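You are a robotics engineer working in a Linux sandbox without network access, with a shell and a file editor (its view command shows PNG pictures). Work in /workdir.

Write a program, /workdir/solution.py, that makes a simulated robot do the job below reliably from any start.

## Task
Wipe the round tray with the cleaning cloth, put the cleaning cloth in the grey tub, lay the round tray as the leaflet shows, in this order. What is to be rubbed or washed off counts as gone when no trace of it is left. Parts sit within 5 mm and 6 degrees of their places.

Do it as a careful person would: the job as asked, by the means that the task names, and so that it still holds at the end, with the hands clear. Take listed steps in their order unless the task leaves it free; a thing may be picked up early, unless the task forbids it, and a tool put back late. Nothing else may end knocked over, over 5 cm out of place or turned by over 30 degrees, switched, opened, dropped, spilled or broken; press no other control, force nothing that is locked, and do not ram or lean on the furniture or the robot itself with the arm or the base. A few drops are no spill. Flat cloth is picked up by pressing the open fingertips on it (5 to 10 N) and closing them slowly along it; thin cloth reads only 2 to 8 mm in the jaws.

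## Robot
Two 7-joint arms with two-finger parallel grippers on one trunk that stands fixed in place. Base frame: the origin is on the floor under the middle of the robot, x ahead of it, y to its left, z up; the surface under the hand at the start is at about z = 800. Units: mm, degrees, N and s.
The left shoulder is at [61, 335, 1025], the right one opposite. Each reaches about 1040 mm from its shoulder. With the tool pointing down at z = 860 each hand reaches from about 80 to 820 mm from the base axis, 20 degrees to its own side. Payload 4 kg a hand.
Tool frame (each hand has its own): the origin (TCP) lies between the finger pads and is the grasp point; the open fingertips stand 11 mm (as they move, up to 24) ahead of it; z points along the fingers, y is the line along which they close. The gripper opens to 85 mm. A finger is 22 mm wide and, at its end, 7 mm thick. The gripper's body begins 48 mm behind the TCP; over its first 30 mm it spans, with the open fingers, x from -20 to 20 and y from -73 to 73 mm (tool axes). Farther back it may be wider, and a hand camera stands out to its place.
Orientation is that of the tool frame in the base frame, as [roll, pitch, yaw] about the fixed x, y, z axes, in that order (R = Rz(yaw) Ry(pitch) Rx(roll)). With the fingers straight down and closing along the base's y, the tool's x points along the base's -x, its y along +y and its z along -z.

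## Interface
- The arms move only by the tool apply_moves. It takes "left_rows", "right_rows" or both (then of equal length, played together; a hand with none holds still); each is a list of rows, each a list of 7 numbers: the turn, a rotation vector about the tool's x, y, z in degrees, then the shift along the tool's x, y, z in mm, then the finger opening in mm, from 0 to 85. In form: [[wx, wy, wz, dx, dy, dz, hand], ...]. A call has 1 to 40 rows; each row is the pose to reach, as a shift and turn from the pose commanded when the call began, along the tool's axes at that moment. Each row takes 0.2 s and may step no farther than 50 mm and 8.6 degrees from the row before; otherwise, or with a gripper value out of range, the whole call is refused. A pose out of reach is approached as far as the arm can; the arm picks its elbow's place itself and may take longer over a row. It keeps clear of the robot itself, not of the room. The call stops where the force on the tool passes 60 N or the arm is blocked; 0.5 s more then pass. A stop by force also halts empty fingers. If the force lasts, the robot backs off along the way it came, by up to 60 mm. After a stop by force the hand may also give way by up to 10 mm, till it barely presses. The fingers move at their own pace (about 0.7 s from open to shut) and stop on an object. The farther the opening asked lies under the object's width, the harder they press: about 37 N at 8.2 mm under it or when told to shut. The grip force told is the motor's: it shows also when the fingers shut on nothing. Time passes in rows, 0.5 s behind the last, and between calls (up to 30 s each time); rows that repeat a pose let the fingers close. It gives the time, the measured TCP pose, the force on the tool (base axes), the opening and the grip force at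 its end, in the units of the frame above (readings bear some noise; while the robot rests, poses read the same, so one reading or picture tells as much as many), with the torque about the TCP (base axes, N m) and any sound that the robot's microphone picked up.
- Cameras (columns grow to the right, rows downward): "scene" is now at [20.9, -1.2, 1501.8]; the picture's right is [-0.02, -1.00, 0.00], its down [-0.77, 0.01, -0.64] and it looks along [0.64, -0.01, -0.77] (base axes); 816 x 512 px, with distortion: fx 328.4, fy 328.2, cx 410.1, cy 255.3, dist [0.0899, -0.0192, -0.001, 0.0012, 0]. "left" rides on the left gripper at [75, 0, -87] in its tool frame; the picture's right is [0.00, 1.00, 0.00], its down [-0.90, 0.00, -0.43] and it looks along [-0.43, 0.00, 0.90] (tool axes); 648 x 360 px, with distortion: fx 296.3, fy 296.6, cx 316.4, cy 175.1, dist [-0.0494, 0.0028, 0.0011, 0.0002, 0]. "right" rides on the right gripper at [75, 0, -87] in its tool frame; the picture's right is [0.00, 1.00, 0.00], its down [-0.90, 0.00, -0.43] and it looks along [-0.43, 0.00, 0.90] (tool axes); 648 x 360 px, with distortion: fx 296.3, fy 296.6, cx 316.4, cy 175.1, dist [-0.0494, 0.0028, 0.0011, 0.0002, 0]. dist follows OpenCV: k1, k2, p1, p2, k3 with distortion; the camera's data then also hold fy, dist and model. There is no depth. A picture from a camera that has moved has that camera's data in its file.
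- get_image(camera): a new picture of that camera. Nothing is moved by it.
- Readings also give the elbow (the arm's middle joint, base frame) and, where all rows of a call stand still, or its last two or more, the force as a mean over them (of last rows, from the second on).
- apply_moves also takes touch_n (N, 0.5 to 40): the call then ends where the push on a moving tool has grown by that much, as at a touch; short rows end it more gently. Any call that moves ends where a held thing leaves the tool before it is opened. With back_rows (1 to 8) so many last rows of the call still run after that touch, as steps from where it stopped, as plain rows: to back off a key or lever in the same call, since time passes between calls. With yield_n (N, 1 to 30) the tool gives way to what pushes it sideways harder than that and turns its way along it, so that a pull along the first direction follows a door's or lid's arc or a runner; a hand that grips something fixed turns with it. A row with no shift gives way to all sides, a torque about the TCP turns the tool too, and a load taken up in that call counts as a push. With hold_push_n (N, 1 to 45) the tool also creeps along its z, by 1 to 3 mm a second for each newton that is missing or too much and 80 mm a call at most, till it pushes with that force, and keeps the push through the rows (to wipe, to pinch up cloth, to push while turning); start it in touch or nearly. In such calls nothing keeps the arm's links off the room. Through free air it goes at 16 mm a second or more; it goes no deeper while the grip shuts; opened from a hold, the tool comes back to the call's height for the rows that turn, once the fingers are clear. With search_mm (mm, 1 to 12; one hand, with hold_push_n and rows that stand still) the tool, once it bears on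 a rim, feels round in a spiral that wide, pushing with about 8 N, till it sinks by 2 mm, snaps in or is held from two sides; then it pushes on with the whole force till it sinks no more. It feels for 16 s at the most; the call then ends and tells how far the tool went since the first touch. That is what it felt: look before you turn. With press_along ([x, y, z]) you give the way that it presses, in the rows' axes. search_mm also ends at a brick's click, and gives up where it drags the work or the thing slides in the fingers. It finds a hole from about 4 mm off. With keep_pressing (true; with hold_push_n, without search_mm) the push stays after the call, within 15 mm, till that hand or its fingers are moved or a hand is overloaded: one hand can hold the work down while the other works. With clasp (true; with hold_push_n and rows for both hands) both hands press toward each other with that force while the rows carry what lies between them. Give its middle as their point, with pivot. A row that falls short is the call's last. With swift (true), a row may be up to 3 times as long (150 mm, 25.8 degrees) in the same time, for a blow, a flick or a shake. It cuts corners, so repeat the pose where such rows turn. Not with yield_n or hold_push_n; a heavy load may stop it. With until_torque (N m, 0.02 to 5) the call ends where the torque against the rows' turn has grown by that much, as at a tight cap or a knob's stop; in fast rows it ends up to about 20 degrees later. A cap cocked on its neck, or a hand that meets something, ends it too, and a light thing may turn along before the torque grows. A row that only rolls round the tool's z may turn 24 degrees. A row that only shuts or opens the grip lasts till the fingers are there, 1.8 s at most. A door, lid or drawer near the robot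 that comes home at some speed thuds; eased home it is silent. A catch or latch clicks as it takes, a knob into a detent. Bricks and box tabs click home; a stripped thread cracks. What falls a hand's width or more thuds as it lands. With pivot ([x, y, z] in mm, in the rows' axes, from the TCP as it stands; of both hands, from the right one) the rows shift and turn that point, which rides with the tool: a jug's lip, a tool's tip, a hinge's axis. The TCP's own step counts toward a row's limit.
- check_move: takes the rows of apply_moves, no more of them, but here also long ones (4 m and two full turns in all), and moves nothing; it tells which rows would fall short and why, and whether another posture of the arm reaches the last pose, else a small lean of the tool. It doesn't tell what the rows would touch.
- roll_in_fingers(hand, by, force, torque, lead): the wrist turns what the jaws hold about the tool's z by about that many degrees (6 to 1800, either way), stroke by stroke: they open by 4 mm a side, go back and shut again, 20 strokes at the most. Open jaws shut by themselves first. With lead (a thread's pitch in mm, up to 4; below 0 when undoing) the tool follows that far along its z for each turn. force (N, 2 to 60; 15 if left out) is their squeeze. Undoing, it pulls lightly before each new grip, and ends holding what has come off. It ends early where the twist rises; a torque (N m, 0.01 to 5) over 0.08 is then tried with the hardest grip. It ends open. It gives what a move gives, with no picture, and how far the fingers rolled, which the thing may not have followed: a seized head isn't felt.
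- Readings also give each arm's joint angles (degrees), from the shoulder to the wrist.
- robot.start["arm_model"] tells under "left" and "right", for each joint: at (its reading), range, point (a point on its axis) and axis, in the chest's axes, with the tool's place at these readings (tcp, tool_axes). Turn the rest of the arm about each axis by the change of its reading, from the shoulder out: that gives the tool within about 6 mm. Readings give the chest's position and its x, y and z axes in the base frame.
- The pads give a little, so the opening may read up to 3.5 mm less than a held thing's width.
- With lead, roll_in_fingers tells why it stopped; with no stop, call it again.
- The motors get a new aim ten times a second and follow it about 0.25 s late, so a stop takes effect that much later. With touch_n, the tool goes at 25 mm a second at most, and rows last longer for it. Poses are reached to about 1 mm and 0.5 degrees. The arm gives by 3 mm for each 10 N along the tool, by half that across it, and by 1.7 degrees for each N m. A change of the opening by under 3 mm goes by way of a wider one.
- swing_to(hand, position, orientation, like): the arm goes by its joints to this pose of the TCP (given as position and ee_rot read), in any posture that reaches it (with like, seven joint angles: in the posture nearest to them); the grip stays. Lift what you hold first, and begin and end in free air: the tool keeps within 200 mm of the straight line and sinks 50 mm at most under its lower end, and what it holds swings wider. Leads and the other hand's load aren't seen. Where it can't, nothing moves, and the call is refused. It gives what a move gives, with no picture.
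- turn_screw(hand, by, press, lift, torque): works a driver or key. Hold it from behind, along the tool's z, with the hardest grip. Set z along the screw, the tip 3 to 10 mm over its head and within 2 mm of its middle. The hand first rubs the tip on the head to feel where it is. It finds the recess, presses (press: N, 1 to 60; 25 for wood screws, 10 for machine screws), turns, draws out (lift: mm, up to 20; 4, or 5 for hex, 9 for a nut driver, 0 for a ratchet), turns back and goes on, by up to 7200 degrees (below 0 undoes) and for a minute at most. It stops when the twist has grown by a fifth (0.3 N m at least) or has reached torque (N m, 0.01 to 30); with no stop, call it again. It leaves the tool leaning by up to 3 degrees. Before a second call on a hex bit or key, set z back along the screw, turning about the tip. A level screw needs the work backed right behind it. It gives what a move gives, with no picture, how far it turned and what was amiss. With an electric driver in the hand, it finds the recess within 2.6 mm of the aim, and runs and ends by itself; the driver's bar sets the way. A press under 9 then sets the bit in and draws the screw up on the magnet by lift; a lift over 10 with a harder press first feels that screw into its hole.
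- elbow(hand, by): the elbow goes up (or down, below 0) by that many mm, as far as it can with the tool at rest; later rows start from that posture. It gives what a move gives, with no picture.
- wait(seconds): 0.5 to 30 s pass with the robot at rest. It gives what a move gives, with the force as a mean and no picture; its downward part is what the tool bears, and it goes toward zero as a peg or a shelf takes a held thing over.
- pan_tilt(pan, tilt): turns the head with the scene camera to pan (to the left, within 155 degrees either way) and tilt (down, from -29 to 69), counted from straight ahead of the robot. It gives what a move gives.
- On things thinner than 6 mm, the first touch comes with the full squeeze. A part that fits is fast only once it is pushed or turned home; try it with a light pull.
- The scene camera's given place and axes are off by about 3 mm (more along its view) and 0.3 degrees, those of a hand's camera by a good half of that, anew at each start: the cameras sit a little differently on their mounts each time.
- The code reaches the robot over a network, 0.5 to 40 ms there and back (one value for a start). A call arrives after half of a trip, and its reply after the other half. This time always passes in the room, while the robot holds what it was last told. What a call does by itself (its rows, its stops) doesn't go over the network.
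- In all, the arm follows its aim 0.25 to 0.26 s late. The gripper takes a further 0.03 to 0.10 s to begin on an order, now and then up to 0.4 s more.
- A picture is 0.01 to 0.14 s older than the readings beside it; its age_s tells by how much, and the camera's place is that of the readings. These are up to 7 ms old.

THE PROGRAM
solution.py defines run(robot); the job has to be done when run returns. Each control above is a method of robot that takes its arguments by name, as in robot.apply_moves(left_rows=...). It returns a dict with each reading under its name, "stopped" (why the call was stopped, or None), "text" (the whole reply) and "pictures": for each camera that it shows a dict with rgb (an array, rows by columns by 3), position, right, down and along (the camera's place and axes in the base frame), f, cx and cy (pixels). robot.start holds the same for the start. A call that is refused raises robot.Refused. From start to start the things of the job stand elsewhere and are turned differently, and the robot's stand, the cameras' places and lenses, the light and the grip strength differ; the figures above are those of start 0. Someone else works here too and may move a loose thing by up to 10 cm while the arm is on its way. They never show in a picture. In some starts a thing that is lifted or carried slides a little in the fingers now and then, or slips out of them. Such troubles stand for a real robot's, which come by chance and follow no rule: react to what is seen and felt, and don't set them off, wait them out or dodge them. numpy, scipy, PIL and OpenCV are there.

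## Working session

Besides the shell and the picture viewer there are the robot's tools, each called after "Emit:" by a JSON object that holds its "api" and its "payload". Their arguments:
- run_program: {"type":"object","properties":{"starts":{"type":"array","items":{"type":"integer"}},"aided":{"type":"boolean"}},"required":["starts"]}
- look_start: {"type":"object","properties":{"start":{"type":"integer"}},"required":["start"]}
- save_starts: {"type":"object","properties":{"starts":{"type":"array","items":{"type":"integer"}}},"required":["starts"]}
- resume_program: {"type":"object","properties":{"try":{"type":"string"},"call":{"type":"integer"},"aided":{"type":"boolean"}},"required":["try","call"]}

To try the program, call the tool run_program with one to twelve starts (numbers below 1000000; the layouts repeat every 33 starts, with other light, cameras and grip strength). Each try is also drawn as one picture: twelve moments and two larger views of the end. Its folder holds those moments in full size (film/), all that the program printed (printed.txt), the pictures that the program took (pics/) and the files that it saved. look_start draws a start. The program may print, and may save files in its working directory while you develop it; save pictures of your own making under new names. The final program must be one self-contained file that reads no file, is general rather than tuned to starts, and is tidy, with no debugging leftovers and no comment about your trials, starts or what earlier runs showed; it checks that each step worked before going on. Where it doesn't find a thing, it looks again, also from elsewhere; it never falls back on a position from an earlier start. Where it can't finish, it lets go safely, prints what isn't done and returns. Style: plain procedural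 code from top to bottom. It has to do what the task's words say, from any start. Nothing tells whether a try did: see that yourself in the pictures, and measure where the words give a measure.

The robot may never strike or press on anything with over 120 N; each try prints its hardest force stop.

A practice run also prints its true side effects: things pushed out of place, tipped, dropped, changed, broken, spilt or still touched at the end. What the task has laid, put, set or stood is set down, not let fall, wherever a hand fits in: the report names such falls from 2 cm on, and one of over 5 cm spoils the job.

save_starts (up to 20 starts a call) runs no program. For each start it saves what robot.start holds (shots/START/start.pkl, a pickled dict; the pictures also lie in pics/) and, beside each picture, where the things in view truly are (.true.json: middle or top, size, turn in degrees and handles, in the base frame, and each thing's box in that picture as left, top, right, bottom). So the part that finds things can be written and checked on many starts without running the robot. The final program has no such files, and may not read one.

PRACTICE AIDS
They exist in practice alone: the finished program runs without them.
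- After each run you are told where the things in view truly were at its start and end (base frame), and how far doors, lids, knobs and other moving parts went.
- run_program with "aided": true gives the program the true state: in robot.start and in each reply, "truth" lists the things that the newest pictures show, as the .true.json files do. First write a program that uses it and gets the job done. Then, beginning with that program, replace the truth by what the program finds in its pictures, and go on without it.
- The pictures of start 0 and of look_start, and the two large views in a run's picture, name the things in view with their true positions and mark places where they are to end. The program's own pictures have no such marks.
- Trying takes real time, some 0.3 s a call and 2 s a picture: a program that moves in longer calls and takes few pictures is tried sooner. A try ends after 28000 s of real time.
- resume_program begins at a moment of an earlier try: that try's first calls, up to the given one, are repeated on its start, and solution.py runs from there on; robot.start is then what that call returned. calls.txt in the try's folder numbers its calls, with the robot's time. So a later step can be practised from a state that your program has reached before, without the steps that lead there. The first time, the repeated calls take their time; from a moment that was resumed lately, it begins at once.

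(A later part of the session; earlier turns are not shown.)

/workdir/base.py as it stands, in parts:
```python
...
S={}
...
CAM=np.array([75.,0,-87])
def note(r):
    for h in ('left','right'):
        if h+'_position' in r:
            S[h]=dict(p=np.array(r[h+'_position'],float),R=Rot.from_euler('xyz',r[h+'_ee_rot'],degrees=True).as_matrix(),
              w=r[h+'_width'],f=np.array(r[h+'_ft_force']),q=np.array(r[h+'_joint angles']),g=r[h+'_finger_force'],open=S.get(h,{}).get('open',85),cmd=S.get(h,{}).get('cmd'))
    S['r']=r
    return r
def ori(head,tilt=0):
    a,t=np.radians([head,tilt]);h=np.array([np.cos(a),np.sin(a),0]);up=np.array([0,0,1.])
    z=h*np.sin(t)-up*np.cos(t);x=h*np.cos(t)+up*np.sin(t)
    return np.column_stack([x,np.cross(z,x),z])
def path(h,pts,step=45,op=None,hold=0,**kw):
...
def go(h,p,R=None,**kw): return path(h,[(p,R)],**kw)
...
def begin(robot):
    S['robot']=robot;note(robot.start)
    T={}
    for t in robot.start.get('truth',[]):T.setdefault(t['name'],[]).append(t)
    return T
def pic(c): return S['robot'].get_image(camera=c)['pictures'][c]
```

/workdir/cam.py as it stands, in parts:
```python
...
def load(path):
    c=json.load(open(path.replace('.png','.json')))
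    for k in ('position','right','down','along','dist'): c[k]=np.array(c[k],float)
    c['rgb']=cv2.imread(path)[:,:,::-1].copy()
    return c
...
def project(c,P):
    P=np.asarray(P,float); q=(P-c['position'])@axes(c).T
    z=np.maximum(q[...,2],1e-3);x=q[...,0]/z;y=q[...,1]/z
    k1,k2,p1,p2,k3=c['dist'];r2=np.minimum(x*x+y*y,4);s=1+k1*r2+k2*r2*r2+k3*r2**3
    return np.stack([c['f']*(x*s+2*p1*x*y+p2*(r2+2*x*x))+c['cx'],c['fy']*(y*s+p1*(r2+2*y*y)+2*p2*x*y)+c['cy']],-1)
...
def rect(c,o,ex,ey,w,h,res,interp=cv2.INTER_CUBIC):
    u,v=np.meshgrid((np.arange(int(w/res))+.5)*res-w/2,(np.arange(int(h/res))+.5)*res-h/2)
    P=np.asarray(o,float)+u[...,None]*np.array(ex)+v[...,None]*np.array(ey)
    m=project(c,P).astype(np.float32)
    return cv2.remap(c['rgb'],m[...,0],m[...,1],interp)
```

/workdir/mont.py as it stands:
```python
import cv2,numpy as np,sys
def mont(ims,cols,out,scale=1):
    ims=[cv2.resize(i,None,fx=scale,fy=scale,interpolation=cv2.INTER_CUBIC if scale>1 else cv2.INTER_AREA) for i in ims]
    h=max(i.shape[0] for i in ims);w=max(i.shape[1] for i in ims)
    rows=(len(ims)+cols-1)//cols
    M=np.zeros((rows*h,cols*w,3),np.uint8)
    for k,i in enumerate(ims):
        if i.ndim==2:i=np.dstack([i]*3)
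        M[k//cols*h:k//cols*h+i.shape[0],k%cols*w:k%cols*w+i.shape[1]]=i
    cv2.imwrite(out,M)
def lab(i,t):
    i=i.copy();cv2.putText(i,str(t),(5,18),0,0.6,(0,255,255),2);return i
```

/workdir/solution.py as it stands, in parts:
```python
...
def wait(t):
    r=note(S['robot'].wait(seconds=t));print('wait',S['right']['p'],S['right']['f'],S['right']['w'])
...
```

Emit:
{"api": "run_program", "payload": {"starts": [24], "aided": true}}

```text
start 24: the program ran to its end; ended at 89 s after 42 calls; force stops 0; side effects: none; picture: runs/008_start24/film.png
truly, at the start (base frame, mm): cleaning cloth middle [686.0, -246.0, 818.0]; round tray middle [692.0, -245.0, 815.0], turned -90.0 degrees; cloth tub top [397.0, -301.0, 804.0], turned -94.0 degrees; coaster middle [339.0, -20.0, 810.0], turned -90.0 degrees; tooth beaker middle [455.0, -124.0, 848.0], turned 39.0 degrees; coaster middle [339.0, -110.0, 810.0], turned -90.0 degrees; tooth beaker middle [515.0, 72.0, 844.0], turned 149.0 degrees; oblong soap dish middle [339.0, 155.0, 810.0], turned -90.0 degrees; wrapped soap middle [339.0, 63.0, 815.0], turned -90.0 degrees; cotton pad jar middle [366.0, 296.0, 830.0], turned -16.0 degrees; jar lid middle [530.0, -30.0, 815.0], turned -175.0 degrees; grey tub middle [397.0, -301.0, 827.0], turned -94.0 degrees; steel service tray middle [385.0, 25.0, 807.0], turned -90.0 degrees
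truly, at the end (base frame, mm): cleaning cloth middle [398.0, -303.0, 817.0]; round tray middle [691.0, -245.0, 815.0], turned -89.0 degrees; cloth tub top [397.0, -301.0, 804.0], turned -94.0 degrees; coaster middle [339.0, -20.0, 810.0], turned -90.0 degrees; tooth beaker middle [455.0, -124.0, 848.0], turned 39.0 degrees; coaster middle [339.0, -110.0, 810.0], turned -90.0 degrees; tooth beaker middle [515.0, 72.0, 844.0], turned 149.0 degrees; oblong soap dish middle [339.0, 155.0, 810.0], turned -90.0 degrees; wrapped soap middle [339.0, 63.0, 815.0], turned -90.0 degrees; cotton pad jar middle [366.0, 296.0, 830.0], turned -16.0 degrees; jar lid middle [530.0, -30.0, 815.0], turned -175.0 degrees; shower cap sachet middle [906.0, -194.0, 808.0]; cotton buds sachet middle [909.0, -330.0, 808.0]; leaflet middle [932.0, -260.0, 967.0], turned -90.0 degrees; amenity box lid middle [938.0, -260.0, 859.0], turned to -0.0 degrees (shut 0.0, open 100.0); amenity box middle [945.0, -260.0, 828.0], turned -90.0 degrees
truly, parts that move: amenity box lid turns from 0 (shut) to 100 (open) degrees: -0 at the start, -0 to -0 on the way, -0 at the end; towel ring turns from 0 (shut) to 100 (open) degrees: 0 at the start, 0 to 0 on the way, 0 at the end
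05, 0.14, 0.26], 'right_mean force': [-0.14, -0.02, 0.84]}
right -> [ 788.9 -242.5  979.2] err [-2.6  2.4 -6.6] w 14.1 g 16.3 f [ 0.4 -0.1 -0.7] q [  2.  50. -16.  46.  16.  66. -14.] None 6 t 76.2
right -> [ 506.4 -245.2  919. ] err [-4.4 -0.2 -5.5] w 14.1 g 16.6 f [ 1.  -0.6 -0.2] q [  6.  16. -10. 121.  25.  21. -37.] None 7 t 78.4
right -> [ 393.9 -300.4  978. ] err [-3.1  0.6 -2. ] w 14.1 g 16.8 f [-0.1 -0.2  0.2] q [-12.  10. -18. 110.   3.  61.  -8.] None 4 t 79.8
{'name': 'cleaning cloth', 'centre': [396.0, -299.0, 948.0], 'corners': [[440.0, -335.0, 953.0], [431.0, -266.0, 959.0], [350.0, -251.0, 908.0], [354.0, -346.0, 918.0]], 'top_z': 984.0}
{'name': 'round tray', 'centre': [691.0, -245.0, 815.0], 'size': [302.0, 302.0, 30.0], 'yaw': -89.0, 'tilt': 0, 'foot_top_z': [800.0, 830.0]}
right -> [ 395.  -301.6  850.1] err [-2.  -0.6  0.1] w 14.1 g 17.1 f [ 0.3 -0.5  0.6] q [ -9.  23. -17. 122.  10.  36. -15.] None 3 t 81.1
{'stopped in row 1 (right hand)': "the force on the tool changed by as much as was asked; the commanded pose now lies on the row's line, as far along as the tool got"}
right -> [ 396.1 -301.2  836.4] err [-0.9 -0.2 21.4] w 14.1 g 16.4 f [0.4 0.  2.4] q [ -8.  25. -16. 123.  11.  34. -16.] stopped in row 1 (right hand): the force on the tool changed by as much as was asked; the commanded pose now lies on the row's line, as far along as the tool got 1 t 82.5
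{'left_mean force': [-0.1, -0.24, 0.0], 'right_mean force': [0.08, -0.03, 0.01]}
right -> [ 395.7 -301.1  836.9] err [-0.4  0.1 -1.5] w 60.7 g 0.1 f [ 0.6 -0.6 -0.4] q [ -8.  25. -16. 123.  11.  34. -16.] None 4 t 83.9
right -> [ 398.  -299.2  999.8] err [ 1.   1.8 -0.2] w 60.7 g 0.1 f [-0.1 -0.4 -0.7] q [-12.   9. -19. 107.   3.  66.  -8.] None 4 t 85.2
{'name': 'cleaning cloth', 'centre': [398.0, -303.0, 817.0], 'corners': [[453.0, -340.0, 823.0], [425.0, -236.0, 812.0], [344.0, -229.0, 812.0], [355.0, -377.0, 813.0]], 'top_z': 842.0}
{'name': 'round tray', 'centre': [691.0, -245.0, 815.0], 'size': [302.0, 302.0, 30.0], 'yaw': -89.0, 'tilt': 0, 'foot_top_z': [800.0, 830.0]}
right -> [ 658.1 -245.6  932.7] err [-2.7 -0.6 -1.8] w 85.6 g 0.1 f [-0.3 -0.6 -0.1] q [  3.  31. -11.  92.  19.  34. -24.] None 7 t 87.2
right -> [ 659.3 -243.   871.5] err [-1.5  2.  -3. ] w 85.6 g 0.0 f [0.2 0.2 0. ] q [  5.  36.  -8.  96.  22.  24. -29.] None 2 t 88.2
right -> [ 709.8 -243.8  851. ] err [-1.   1.2 -3.5] w 85.6 g 0.0 f [-0.7  0.7  0.4] q [  4.  43.  -9.  87.  22.  27. -26.] None 2 t 89.3
```

```bash
cd /workdir; grep -E '^right ->' runs/008_start24/printed.txt | sed -n 7,20p| cut -c1-150; python3 -c "
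from mont import *
import glob
f=sorted(glob.glob('runs/008_start24/pics/*right.png'))[1:]
G=lambda i:(255*(i/255)**0.7).astype(np.uint8)
mont([G(cv2.imread(f[k])) for k in (0,1,3,4,5,6)],3,'v/a.png',1)"
```

```text
right -> [ 709.4 -247.7  835.6] err [ 0.4 -2.7 -1.1] w 14.1 g 17.2 f [-1.9 -2.5  7.8] q [ -2.  48. -19.  82.  30.  36. -31.] None 11 t 24.4
right -> [ 739.8 -244.9  835.5] err [ 0.8  0.1 -0.1] w 14.1 g 18.0 f [-0.9 -0.5  7.5] q [ -2.  51. -19.  74.  28.  39. -27.] None 22 t 29.3
right -> [ 768.4 -246.   835.7] err [-0.6 -1.   0.2] w 14.1 g 17.5 f [-1.3 -2.3  7.3] q [ -0.  54. -18.  66.  25.  43. -24.] None 32 t 36.3
right -> [ 791.7 -244.4  835.8] err [-0.3  0.6  0.1] w 14.1 g 17.2 f [-1.4 -1.6  6.4] q [  0.  57. -17.  59.  24.  47. -21.] None 37 t 44.2
right -> [ 791.7 -241.6  978.5] err [ 0.   2.8 -7.3] w 14.1 g 17.3 f [-0.6  0.   0.6] q [  1.  51. -19.  45.  20.  67. -16.] None 6 t 46.0
right -> [ 508.6 -247.1  920.6] err [-2.2 -2.1 -3.9] w 14.1 g 17.1 f [ 0.6  0.6 -0.4] q [  2.  16. -14. 120.  27.  22. -38.] None 7 t 48.1
right -> [ 681.1 -245.1  945. ] err [-0.9 -0.1 -5. ] w 14.1 g 16.7 f [-0.5  0.8 -0.2] q [ -3.  36. -20.  80.  21.  47. -24.] None 4 t 49.5
right -> [ 680.3 -242.7  843.3] err [-1.7  2.3 -6.7] w 14.1 g 17.6 f [-0.2  0.6 -1.2] q [  1.  43. -15.  88.  24.  32. -28.] None 3 t 50.6
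right -> [ 681.1 -242.1  837.1] err [-0.9  2.9 27.1] w 14.1 g 16.3 f [-0.4  0.6  2.6] q [  1.  44. -14.  88.  25.  32. -29.] stopped in row 1 (right h
right -> [ 709.4 -247.   835.9] err [ 0.4 -2.  -1.2] w 14.1 g 16.8 f [-2.2 -1.6  8. ] q [  1.  47. -14.  81.  24.  35. -26.] None 11 t 54.6
right -> [ 738.9 -245.4  836.1] err [-0.1 -0.4  0.2] w 14.1 g 17.4 f [-1.1 -1.5  6.9] q [  1.  50. -14.  74.  22.  38. -23.] None 22 t 59.6
right -> [ 769.4 -244.7  835.8] err [ 0.4  0.3 -0.3] w 14.1 g 16.8 f [ 0.5 -2.8  8.1] q [  2.  54. -14.  66.  20.  42. -21.] None 32 t 66.5
right -> [ 791.5 -244.9  835.8] err [-0.5  0.1  0. ] w 14.1 g 17.2 f [-1.8 -1.9  8.2] q [  2.  57. -14.  59.  20.  46. -19.] None 37 t 74.5
right -> [ 788.9 -242.5  979.2] err [-2.6  2.4 -6.6] w 14.1 g 16.3 f [ 0.4 -0.1 -0.7] q [  2.  50. -16.  46.  16.  66. -14.] None 6 t 76.2
```

View /workdir/v/a.png

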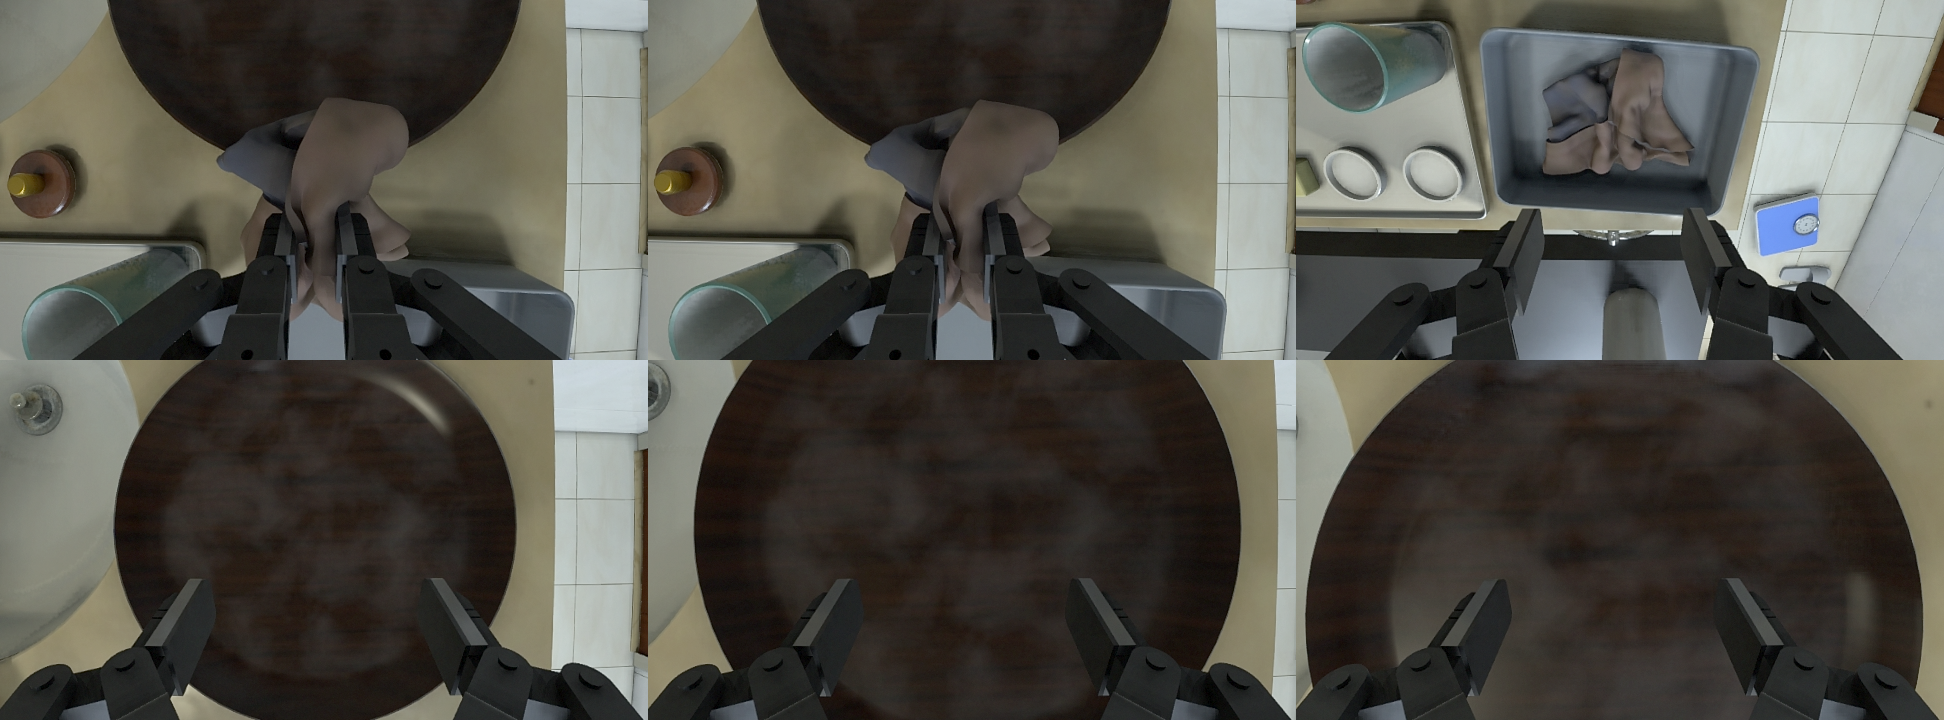

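```bash
cd /workdir; python3 -c "
from mont import *
from cam import *
import glob
f=sorted(glob.glob('runs/008_start24/pics/*right.png'))[1:]
g=sorted(glob.glob('runs/007_start24/pics/*right.png'))[1:]
o=[]
for x in (g[0],g[3],g[6],f[0],f[1],f[4]):
    i=rect(load(x),[692,-245,806],[0,-1,0],[-1,0,0],320,320,0.5).astype(float)
    ref=np.median(i[130:150,150:170]);  ref=np.median(i[20:60,250:390])
    print(x,ref, np.median(i[100:130,300:340].reshape(-1,3),0),np.median(i[170:200,250:290].reshape(-1,3),0))
    o.append(np.clip(i*3.5,0,255).astype(np.uint8)[:,:,::-1])
mont(o,3,'v/a.png',1)"
```

```text
runs/007_start24/pics/009_right.png 34.0 [15. 10.  8.] [16. 12.  9.]
runs/007_start24/pics/017_right.png 0.0 [19. 13. 10.] [24. 19. 16.]
runs/007_start24/pics/030_right.png 0.0 [0. 0. 0.] [0. 0. 0.]
runs/008_start24/pics/021_right.png 0.0 [0. 0. 0.] [0. 0. 0.]
runs/008_start24/pics/036_right.png 0.0 [0. 0. 0.] [0. 0. 0.]
runs/008_start24/pics/049_right.png 0.0 [16. 11.  9.] [24. 19. 16.]
```

View /workdir/v/a.png

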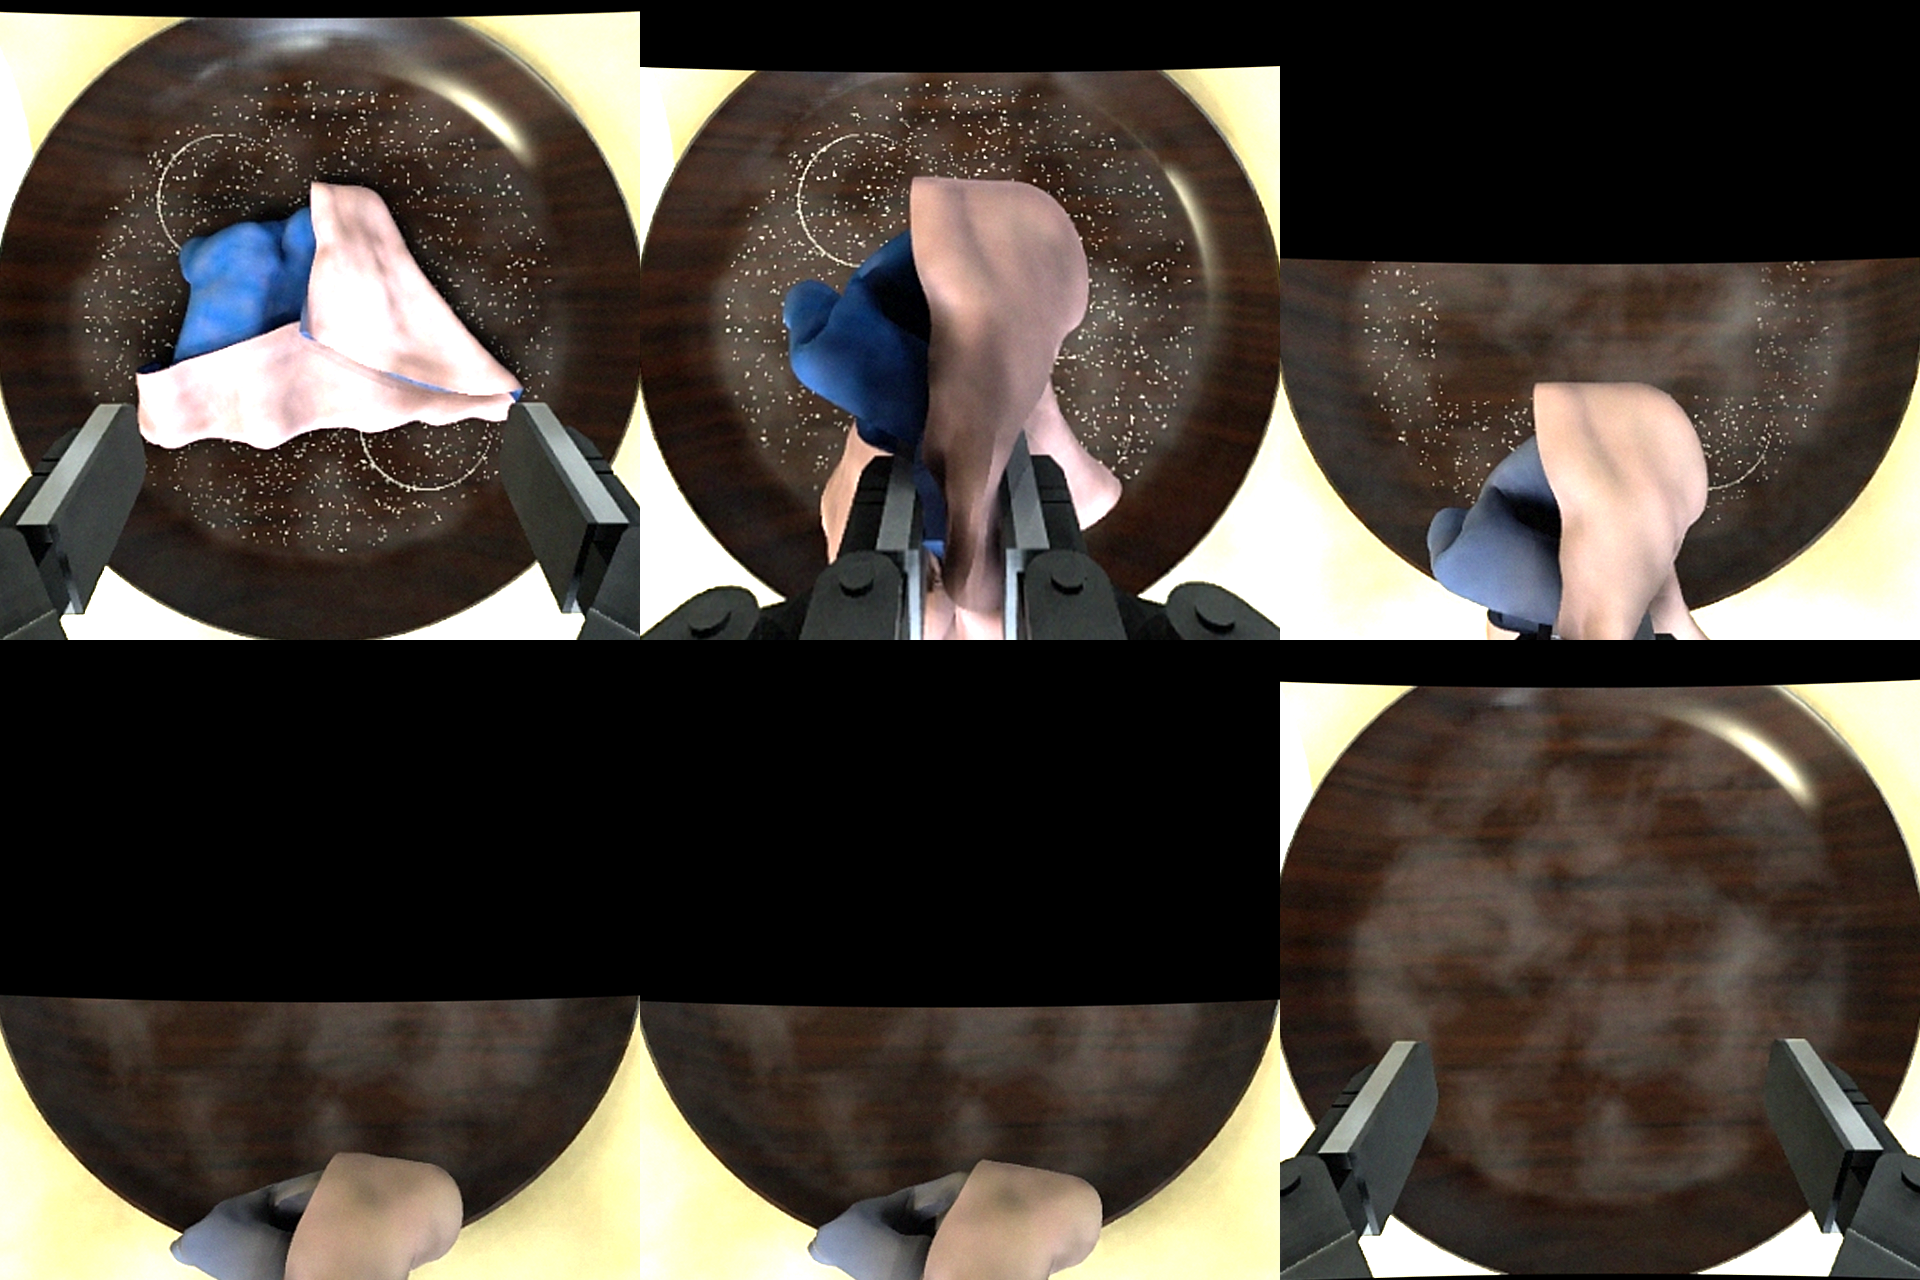

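```bash
cd /workdir
sed -i 's/^np.set_printoptions.*/&\nLOG=open("log.txt","w")\nimport builtins\ndef print(*a): builtins.print(*a,file=LOG,flush=True)/' base.py
cat > e3.py <<'E'
def settle(h,p,R):
    for k in range(4):
        s=S[h];e=np.array(p)-s['p'];w=Rot.from_matrix(s['R'].T@R).as_rotvec(degrees=True)
        print('  settle',e,w*10)
        row=[*map(float,w),*map(float,s['R'].T@e),s['open']]
        note(S['robot'].apply_moves(**{h+'_rows':[row]*2}))
    S[h]['cmd']=(np.array(p),R)
def run(robot):
    T=begin(robot);h='right'
    c=np.array(T['round tray'][0]['centre'])
    path('left',[([450,300,1100],ori(-90)),([400,480,1100],ori(0))])
    path(h,[([450,-250,1100],ori(90)),([500,-250,1100],ori(0))])
    R=ori(0,10)
    g=np.array([c[0]-10,c[1],860]);go(h,g,R,hold=2);settle(h,g,R)
    r=go(h,g-[0,0,55],touch_n=4)
    rows=[[0,0,0,0,0,0,float(w)] for w in list(np.linspace(85,0,18))+[0]*4]
    r=note(robot.apply_moves(right_rows=rows,hold_push_n=8));S[h]['open']=0
    R=ori(0,10)
    for k in range(4):
        z=S[h]['p'][2]
        path(h,[([c[0]+x,c[1]+y,z],R) for x,y in [(-60,75),(60,75),(-60,75),(60,75),(-60,75)]],step=16,hold_push_n=22,press_along=list(R.T@[0,0,-1.]))
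    go(h,S[h]['p']+[0,0,150],hold=2)
    t=np.array(T['grey tub'][0]['centre'])
    go(h,[t[0],t[1],980],ori(0))
    go(h,[t[0],t[1],850]);go(h,[t[0],t[1],815],touch_n=3)
    go(h,S[h]['p']+[0,0,2],op=60,hold=3)
    go(h,[t[0],t[1],1000],op=85)
    Q=ori(0,25);go(h,c+[0,0,230]-Q@CAM,Q);pic(h)
    # fingertip length
    for w in (85,70,55,40,10):
        p=[c[0]-40,c[1],845];go(h,p,ori(0),op=w,hold=4);settle(h,p,ori(0))
        go(h,[p[0],p[1],810],touch_n=3)
        if w==70:
            note(robot.wait(seconds=.5));print(S[h]['p'],S[h]['f']);go(h,S[h]['p']+[0,0,2],hold=1)
    go(h,[600,-245,1000],op=85)
    for n in ('coaster','tooth beaker','wrapped soap','jar lid','oblong soap dish'):
        o=np.array(T[n][0]['centre']);o[2]=T[n][0]['foot_top_z'][1]
        for hd,tl in ((-30,25),(50,25),(140,25),(50,-10),(50,55)):
            R=ori(hd,tl);al=R@[-.43,0,.903]
            go(h,o-al*(170 if n=='tooth beaker' else 230)-R@CAM,R,hold=1);pic(h)
        go(h,S[h]['p']*[1,1,0]+[0,0,1000],ori(20,10))
    go(h,[450,-230,1100],ori(90,90));go('left',[450,120,1040],ori(0,0));pic(h)
    go('left',[450,120,1040],ori(-90,0));pic(h)
    go('left',[450,120,1040],ori(-90,0),op=55,hold=3);pic(h)
    go('left',[450,120,1040],ori(0,0),op=70,hold=3);pic(h)
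E
cat base.py e3.py > solution.py
```

```text
(no output)
```

Emit:
{"api": "run_program", "payload": {"starts": [24], "aided": true}}

```text
start 24: the program ran to its end; ended at 210 s after 118 calls; force stops 0; side effects: none; picture: runs/009_start24/film.png
truly, at the start (base frame, mm): cleaning cloth middle [686.0, -246.0, 818.0]; round tray middle [692.0, -245.0, 815.0], turned -90.0 degrees; cloth tub top [397.0, -301.0, 804.0], turned -94.0 degrees; coaster middle [339.0, -20.0, 810.0], turned -90.0 degrees; tooth beaker middle [455.0, -124.0, 848.0], turned 39.0 degrees; coaster middle [339.0, -110.0, 810.0], turned -90.0 degrees; tooth beaker middle [515.0, 72.0, 844.0], turned 149.0 degrees; oblong soap dish middle [339.0, 155.0, 810.0], turned -90.0 degrees; wrapped soap middle [339.0, 63.0, 815.0], turned -90.0 degrees; cotton pad jar middle [366.0, 296.0, 830.0], turned -16.0 degrees; jar lid middle [530.0, -30.0, 815.0], turned -175.0 degrees; grey tub middle [397.0, -301.0, 827.0], turned -94.0 degrees; steel service tray middle [385.0, 25.0, 807.0], turned -90.0 degrees
truly, at the end (base frame, mm): cleaning cloth middle [399.0, -300.0, 818.0]; round tray middle [692.0, -245.0, 815.0], turned -90.0 degrees; cloth tub top [397.0, -301.0, 804.0], turned -94.0 degrees; coaster middle [339.0, -20.0, 810.0], turned -90.0 degrees; tooth beaker middle [455.0, -124.0, 848.0], turned 39.0 degrees; coaster middle [339.0, -110.0, 810.0], turned -90.0 degrees; tooth beaker middle [515.0, 72.0, 844.0], turned 149.0 degrees; oblong soap dish middle [339.0, 155.0, 810.0], turned -90.0 degrees; wrapped soap middle [339.0, 63.0, 815.0], turned -90.0 degrees; cotton pad jar middle [366.0, 296.0, 830.0], turned -16.0 degrees; jar lid middle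 [530.0, -30.0, 815.0], turned -175.0 degrees; steel service tray middle [385.0, 25.0, 807.0], turned -90.0 degrees; grey tub middle [397.0, -301.0, 827.0], turned -94.0 degrees
truly, parts that move: amenity box lid turns from 0 (shut) to 100 (open) degrees: -0 at the start, -0 to -0 on the way, -0 at the end; towel ring turns from 0 (shut) to 100 (open) degrees: 0 at the start, 0 to 0 on the way, 0 at the end
```

```bash
cd /workdir; ls runs/009_start24; grep -v '^{' runs/009_start24/log.txt | cut -c1-130 | sed 's/q \[.*\]//'
```

```text
calls.txt
film
film.png
log.txt
pics
printed.txt
solution.py
left -> [ 399.5  480.1 1099.8] err [-0.5  0.1 -0.2] w 85.4 g 0.1 f [ 0.6  0.4 -1.2]  None 24 t 5.5
right -> [ 499.4 -252.1 1100.7] err [-0.6 -2.1  0.7] w 85.3 g 0.0 f [ 0.4 -0.8  0.6]  None 2
right -> [ 679.8 -244.9  859.5] err [-2.2  0.1 -0.5] w 85.3 g 0.1 f [0.1 0.8 0.3]  None 9 t 
  settle [ 2.2 -0.1  0.5] [ 2.3  2.  -2. ]
  settle [-0.4  1.3  0.6] [-3.4 -3.   2. ]
  settle [-1.7 -0.9 -0.3] [ 2.3  3.  -2. ]
  settle [ 0.4  0.  -0.3] [ 1.5 -3.   2.9]
right -> [ 682.9 -242.5  823. ] err [ 0.9  2.5 18. ] w 85.3 g 0.4 f [-0.3  0.1  2.5]  stoppe
right -> [ 639.2 -167.6  834.5] err [ 7.2  2.4 -0.6] w 14.1 g 17.9 f [ 7.7 -1.  23.2]  None 
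right -> [ 631.  -170.1  834.4] err [-1.  -0.1 -0.1] w 14.1 g 18.0 f [ 6.1 -0.7 20.4]  None 
right -> [ 632.7 -169.5  834.2] err [ 0.7  0.5 -0.2] w 14.1 g 18.4 f [ 5.9  0.2 20.8]  None 
right -> [ 632.4 -170.4  834.3] err [ 0.4 -0.4  0.1] w 14.1 g 18.0 f [ 5.7 -0.3 20.7]  None 
right -> [ 625.5 -172.   967.3] err [ -6.9  -1.6 -17. ] w 13.6 g 17.5 f [-0.2 -0.1 -0.9]  No
right -> [ 398.5 -301.8  979. ] err [ 1.5 -0.8 -1. ] w 13.6 g 17.2 f [-0.3 -0.5  0.6]  None 
right -> [ 397.6 -299.5  848.4] err [ 0.6  1.5 -1.6] w 13.6 g 17.1 f [ 0.9  0.  -0.2]  None 
right -> [ 397.7 -298.7  835.9] err [ 0.7  2.3 20.9] w 13.6 g 17.4 f [-1.2 -0.1  2.8]  stopp
right -> [ 398.8 -298.7  838.3] err [1.1 0.  0.4] w 60.5 g 0.1 f [-0.7 -0.4  0.7]  None 4 t 
right -> [ 396.2 -301.8  997.7] err [-0.8 -0.8 -2.3] w 85.0 g 0.0 f [ 0.3  0.7 -0.8]  None 4
right -> [ 657.6 -246.2  932.1] err [-3.2 -1.2 -2.4] w 85.0 g 0.1 f [ 0.1  0.6 -0.4]  None 7
right -> [ 651.1 -246.3  845.7] err [-0.9 -1.3  0.7] w 85.0 g 0.1 f [-0.6  1.2 -0.1]  None 8
  settle [ 0.9  1.3 -0.7] [-3.  4. -2.]
  settle [-0.8  0.3  0.4] [ 2. -1.  3.]
  settle [ 0.3 -0.7  0.2] [ 2. -1. -2.]
  settle [-1.6  0.6  0. ] [-3. -1. -2.]
right -> [ 651.5 -243.9  815.8] err [-0.5  1.1  5.8] w 85.0 g 0.1 f [-0.2 -1.2  1.1]  stoppe
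right -> [ 650.8 -245.6  845.3] err [-1.2 -0.6  0.3] w 70.5 g 0.0 f [-0.5 -0.3  0.5]  None 5
  settle [ 1.2  0.6 -0.3] [-0. -0. -2.]
  settle [ 0.1 -0.3 -0.1] [-0. -0. -2.]
  settle [ 0.1 -0.2 -0.1] [ 0. -0.  3.]
  settle [ 0.1 -0.2 -0.1] [ 0. -0.  3.]
right -> [ 653.  -246.8  821.1] err [ 1.  -1.8 11.1] w 70.5 g 0.5 f [-0.4  0.4  1.2]  stoppe
[ 653.1 -246.8  821.1] [ 0.5 -0.5  0.2]
right -> [ 653.  -246.8  823. ] err [-0.1  0.  -0.1] w 70.5 g 0.0 f [-0.6 -1.4  0. ]  None 2
right -> [ 651.4 -244.2  843.7] err [-0.6  0.8 -1.3] w 55.2 g 0.1 f [-0.1  0.2  1.2]  None 5
  settle [ 0.6 -0.8  1.3] [ 0.  0. -2.]
  settle [-0.4  0.3  0.2] [ 0.  0. -2.]
  settle [-0.5 -0.7 -1.2] [ 0. -0.  3.]
  settle [0.6 0.4 1. ] [ 0. -0.  3.]
right -> [ 653.5 -245.7  824.9] err [ 1.5 -0.7 14.9] w 55.7 g 0.4 f [ 0.1 -0.3  1.1]  stoppe
right -> [ 652.1 -244.4  845.8] err [0.1 0.6 0.8] w 40.4 g 0.1 f [-0.1 -0.2 -0.1]  None 5 t 
  settle [-0.1 -0.6 -0.8] [-0.  1. -2.]
  settle [-0.2  0.5  0.4] [-0.  1. -2.]
  settle [ 0.9 -1.   0.4] [0. 1. 3.]
  settle [ 0.   0.3 -1. ] [ 0. -2. -1.]
right -> [ 653.2 -245.   827.3] err [ 1.2  0.  17.3] w 40.4 g 0.1 f [-0.1  0.4  1.7]  stoppe
right -> [ 651.1 -246.4  845. ] err [-0.9 -1.4  0. ] w 10.3 g 0.1 f [-0.8  0.3 -0.5]  None 5
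  settle [0.9 1.4 0. ] [0. 1. 2.]
  settle [ 0.6 -0.7  0.1] [0. 1. 3.]
  settle [-0.3 -0.7  0.5] [-0.  1. -2.]
  settle [ 0.   0.5 -0.7] [-0.  1. -3.]
right -> [ 652.9 -245.   829. ] err [ 0.9  0.  19. ] w 10.3 g 0.0 f [0.2 0.1 0.8]  stopped i
right -> [ 597.3 -247.8 1001.4] err [-2.7 -2.8  1.4] w 85.0 g 0.0 f [0.7 0.1 0.6]  None 4 t 
right -> [312.   -4.5 937.7] err [-1.6  0.8  3.2] w 85.0 g 0.0 f [1.6 0.4 0.7]  None 
right -> [320.  -42.  935.6] err [-0.1  0.5  1.1] w 85.0 g 0.1 f [-1.2 -0.1 -0.4]  None 11 t
right -> [361.1 -39.1 935. ] err [-0.4 -0.2  0.5] w 85.0 g 0.1 f [0.4 0.1 0.6]  None 13 t 11
right -> [368.1  16.2 930.8] err [0.5 2.1 1.1] w 85.0 g 0.1 f [-0.9  0.4 -0.2]  None 13 t 11
right -> [310.3 -56.1 913.5] err [26.  29.1  9.7] w 85.0 g 0.1 f [0.1 0.1 0.1]  None 10 t 12
right -> [ 309.9  -56.9 1000.2] err [-0.4 -0.8  0.2] w 85.0 g 0.0 f [0.2 0.2 0.8]  None 5 t 
right -> [ 429.7 -106.7  952.2] err [0.5 2.4 0.7] w 85.0 g 0.0 f [ 0.4  1.4 -1.1]  None 8 t 
right -> [ 435.7 -146.1  949.5] err [-0.1  0.8 -2. ] w 85.0 g 0.1 f [ 0.6 -0.5  0.5]  None 1
right -> [ 477.8 -142.2  951.7] err [-0.1  1.   0.2] w 85.0 g 0.0 f [0.  0.4 0.1]  None 13 t
right -> [ 461.2 -115.7  958.1] err [-0.   0.9  0.3] w 85.0 g 0.0 f [0.8 0.7 0. ]  None 13 t
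right -> [ 423.6 -163.1  932. ] err [4.3 3.5 3.4] w 85.0 g 0.1 f [ 0.8 -1.1 -0.1]  None 10 t
right -> [ 431.2 -155.3 1001.2] err [7.6 7.8 1.2] w 85.0 g 0.1 f [ 0.  -0.1  0. ]  None 7 t 
right -> [313.5  80.8 945. ] err [-0.1  3.1 -0.5] w 85.0 g 0.1 f [ 0.5 -0.3  0.3]  No
right -> [319.9  39.6 945.6] err [-0.2 -0.9  0.1] w 85.0 g 0.0 f [-1.   0.6 -0.1]  None 11 t
right -> [359.8  44.7 945.7] err [-1.7  0.6  0.2] w 85.0 g 0.1 f [-0.2  0.5  0.2]  None 13 t
right -> [366.5  97.1 940.8] err [-1.1  0.   0.1] w 85.0 g 0.1 f [ 0.4  0.3 -0.3]  None 13 t
right -> [296.9  15.5 919.7] err [12.6 17.7  4.9] w 85.0 g 0.0 f [ 0.2  0.5 -0.8]  No
right -> [297.7  13.7 999.7] err [ 0.8 -1.8 -0.3] w 85.0 g 0.1 f [0.3 0.1 0.1]  None 6 t 157
right -> [503.6 -13.2 948.2] err [-1.   2.1 -2.3] w 85.0 g 0.1 f [ 0.3 -0.2  0.8]  No
right -> [512.1 -52.  951.5] err [1.  0.5 1. ] w 85.0 g 0.0 f [-0.4  0.2 -0.4]  None 11 t 16
right -> [551.7 -50.1 952.6] err [-0.8 -1.2  2.1] w 85.0 g 0.1 f [ 0.   0.9 -0.1]  No
right -> [559.6   2.5 946.2] err [ 1.  -1.6  0.5] w 85.0 g 0.1 f [-0.3 -0.5  0.1]  None 13 t
right -> [475.4 -97.7 920.1] err [ 0.1 -2.5  0.3] w 85.0 g 0.1 f [0.3 0.  0.6]  None 10 t 17
right -> [ 475.   -97.8 1001.2] err [-0.4 -0.1  1.2] w 85.0 g 0.1 f [-0.3  0.1 -0.1]  None 7
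right -> [313.7 170.  937.7] err [0.1 0.3 1.2] w 85.0 g 0.1 f [-0.5 -0.1  0. ]  None 
right -> [319.7 131.8 936.8] err [-0.4 -0.7  0.3] w 85.0 g 0.1 f [-0.5 -0.1  1.3]  None 11 t
right -> [360.7 134.8 937.1] err [-0.8 -1.3  0.6] w 85.0 g 0.1 f [-0.2  0.5  0.7]  None 13 t
right -> [366.5 187.5 932.3] err [-1.1 -1.6  0.6] w 85.0 g 0.0 f [ 0.5 -0.4  0.1]  None 13 t
right -> [285.   89.1 907.1] err [ 0.7 -0.7  1.3] w 85.0 g 0.2 f [ 0.2 -0.2  0.5]  No
right -> [283.7  89.  999.6] err [-1.3 -0.1 -0.4] w 85.0 g 0.1 f [-1.2 -0.9 -0.2]  None 7 t 
right -> [ 450.5 -229.3 1099.2] err [ 0.5  0.7 -0.8] w 85.0 g 0.0 f [-0.1 -0.2  0. ] 
left -> [ 448.3  120.8 1039.6] err [-1.7  0.8 -0.4] w 85.4 g 0.0 f [-0.1 -0.6  0.4]  None 9 
left -> [ 449.2  119.1 1040. ] err [-0.8 -0.9  0. ] w 85.4 g 0.1 f [ 0.7  0.3 -0.7]  None 12
left -> [ 449.2  119.  1040. ] err [-0.8 -1.   0. ] w 55.3 g 0.1 f [0.3 0.5 0.8]  None 4 t 2
left -> [ 449.   119.1 1040.6] err [-1.  -0.9  0.6] w 70.5 g 0.1 f [0.6 0.  0.7]  None 15 t 
```

```bash
cd /workdir
python3 -c "
from mont import *
from cam import *
import glob
f=sorted(glob.glob('runs/009_start24/pics/*right.png'))[1:]
o=[]
for x in (f[0],'runs/008_start24/pics/049_right.png'):
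    i=rect(load(x),[692,-245,806],[0,-1,0],[-1,0,0],320,320,0.7).astype(float)
    o.append(np.clip(i*3.5,0,255).astype(np.uint8)[:,:,::-1])
def grid(i,res,step=20):
    i=(255*(i/255)**0.55).astype(np.uint8)[:,:,::-1].copy();h,w=i.shape[:2]
    for k in range(-10,11):
        u=int(w/2+k*step/res);v=int(h/2+k*step/res)
        cv2.line(i,(u,0),(u,h),(0,255,255) if k==0 else (0,120,0),1);cv2.line(i,(0,v),(w,v),(0,255,255) if k==0 else (0,120,0),1)
    return i
for x in f[-4:]:
    o.append(grid(rect(load(x),[449,119.5,1040+80],[1,0,0],[0,0,-1],228,228,0.5),0.5))
mont(o,3,'v/a.png',1)"
```

```text
(no output)
```

View /workdir/v/a.png

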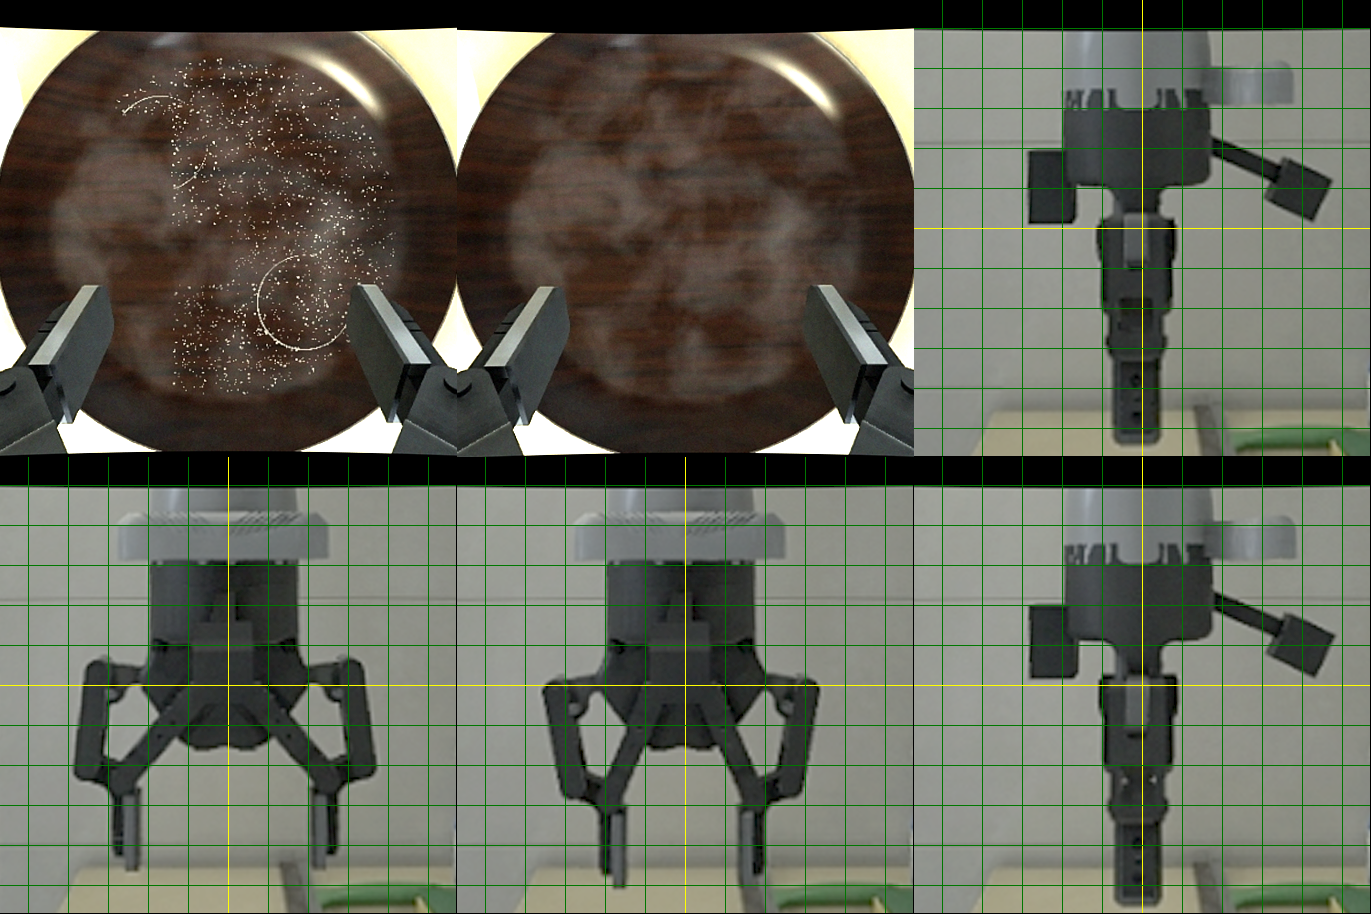

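```bash
cd /workdir
python3 -c "
from mont import *
from cam import *
import glob
f=sorted(glob.glob('runs/009_start24/pics/*right.png'))[2:27]
P=[(339,-20,815),(455,-124,892),(339,63,826),(530,-30,831),(339,155,817)]
o=[]
for k in range(5):
  for j in (1,3,4):
    c=load(f[k*5+j]);u,v=project(c,np.array(P[k])-[0,0,20 if k==1 else 5]).astype(int)
    r=90 if k==1 else 64
    i=cv2.getRectSubPix(c['rgb'][:,:,::-1].copy(),(2*r,2*r),(float(u),float(v)))
    o.append(cv2.resize((255*(i/255)**0.8).astype(np.uint8),(384,384),interpolation=cv2.INTER_CUBIC))
mont([o[k*3+j] for j in range(3) for k in range(5)],5,'v/a.png',1)"
```

```text
(no output)
```

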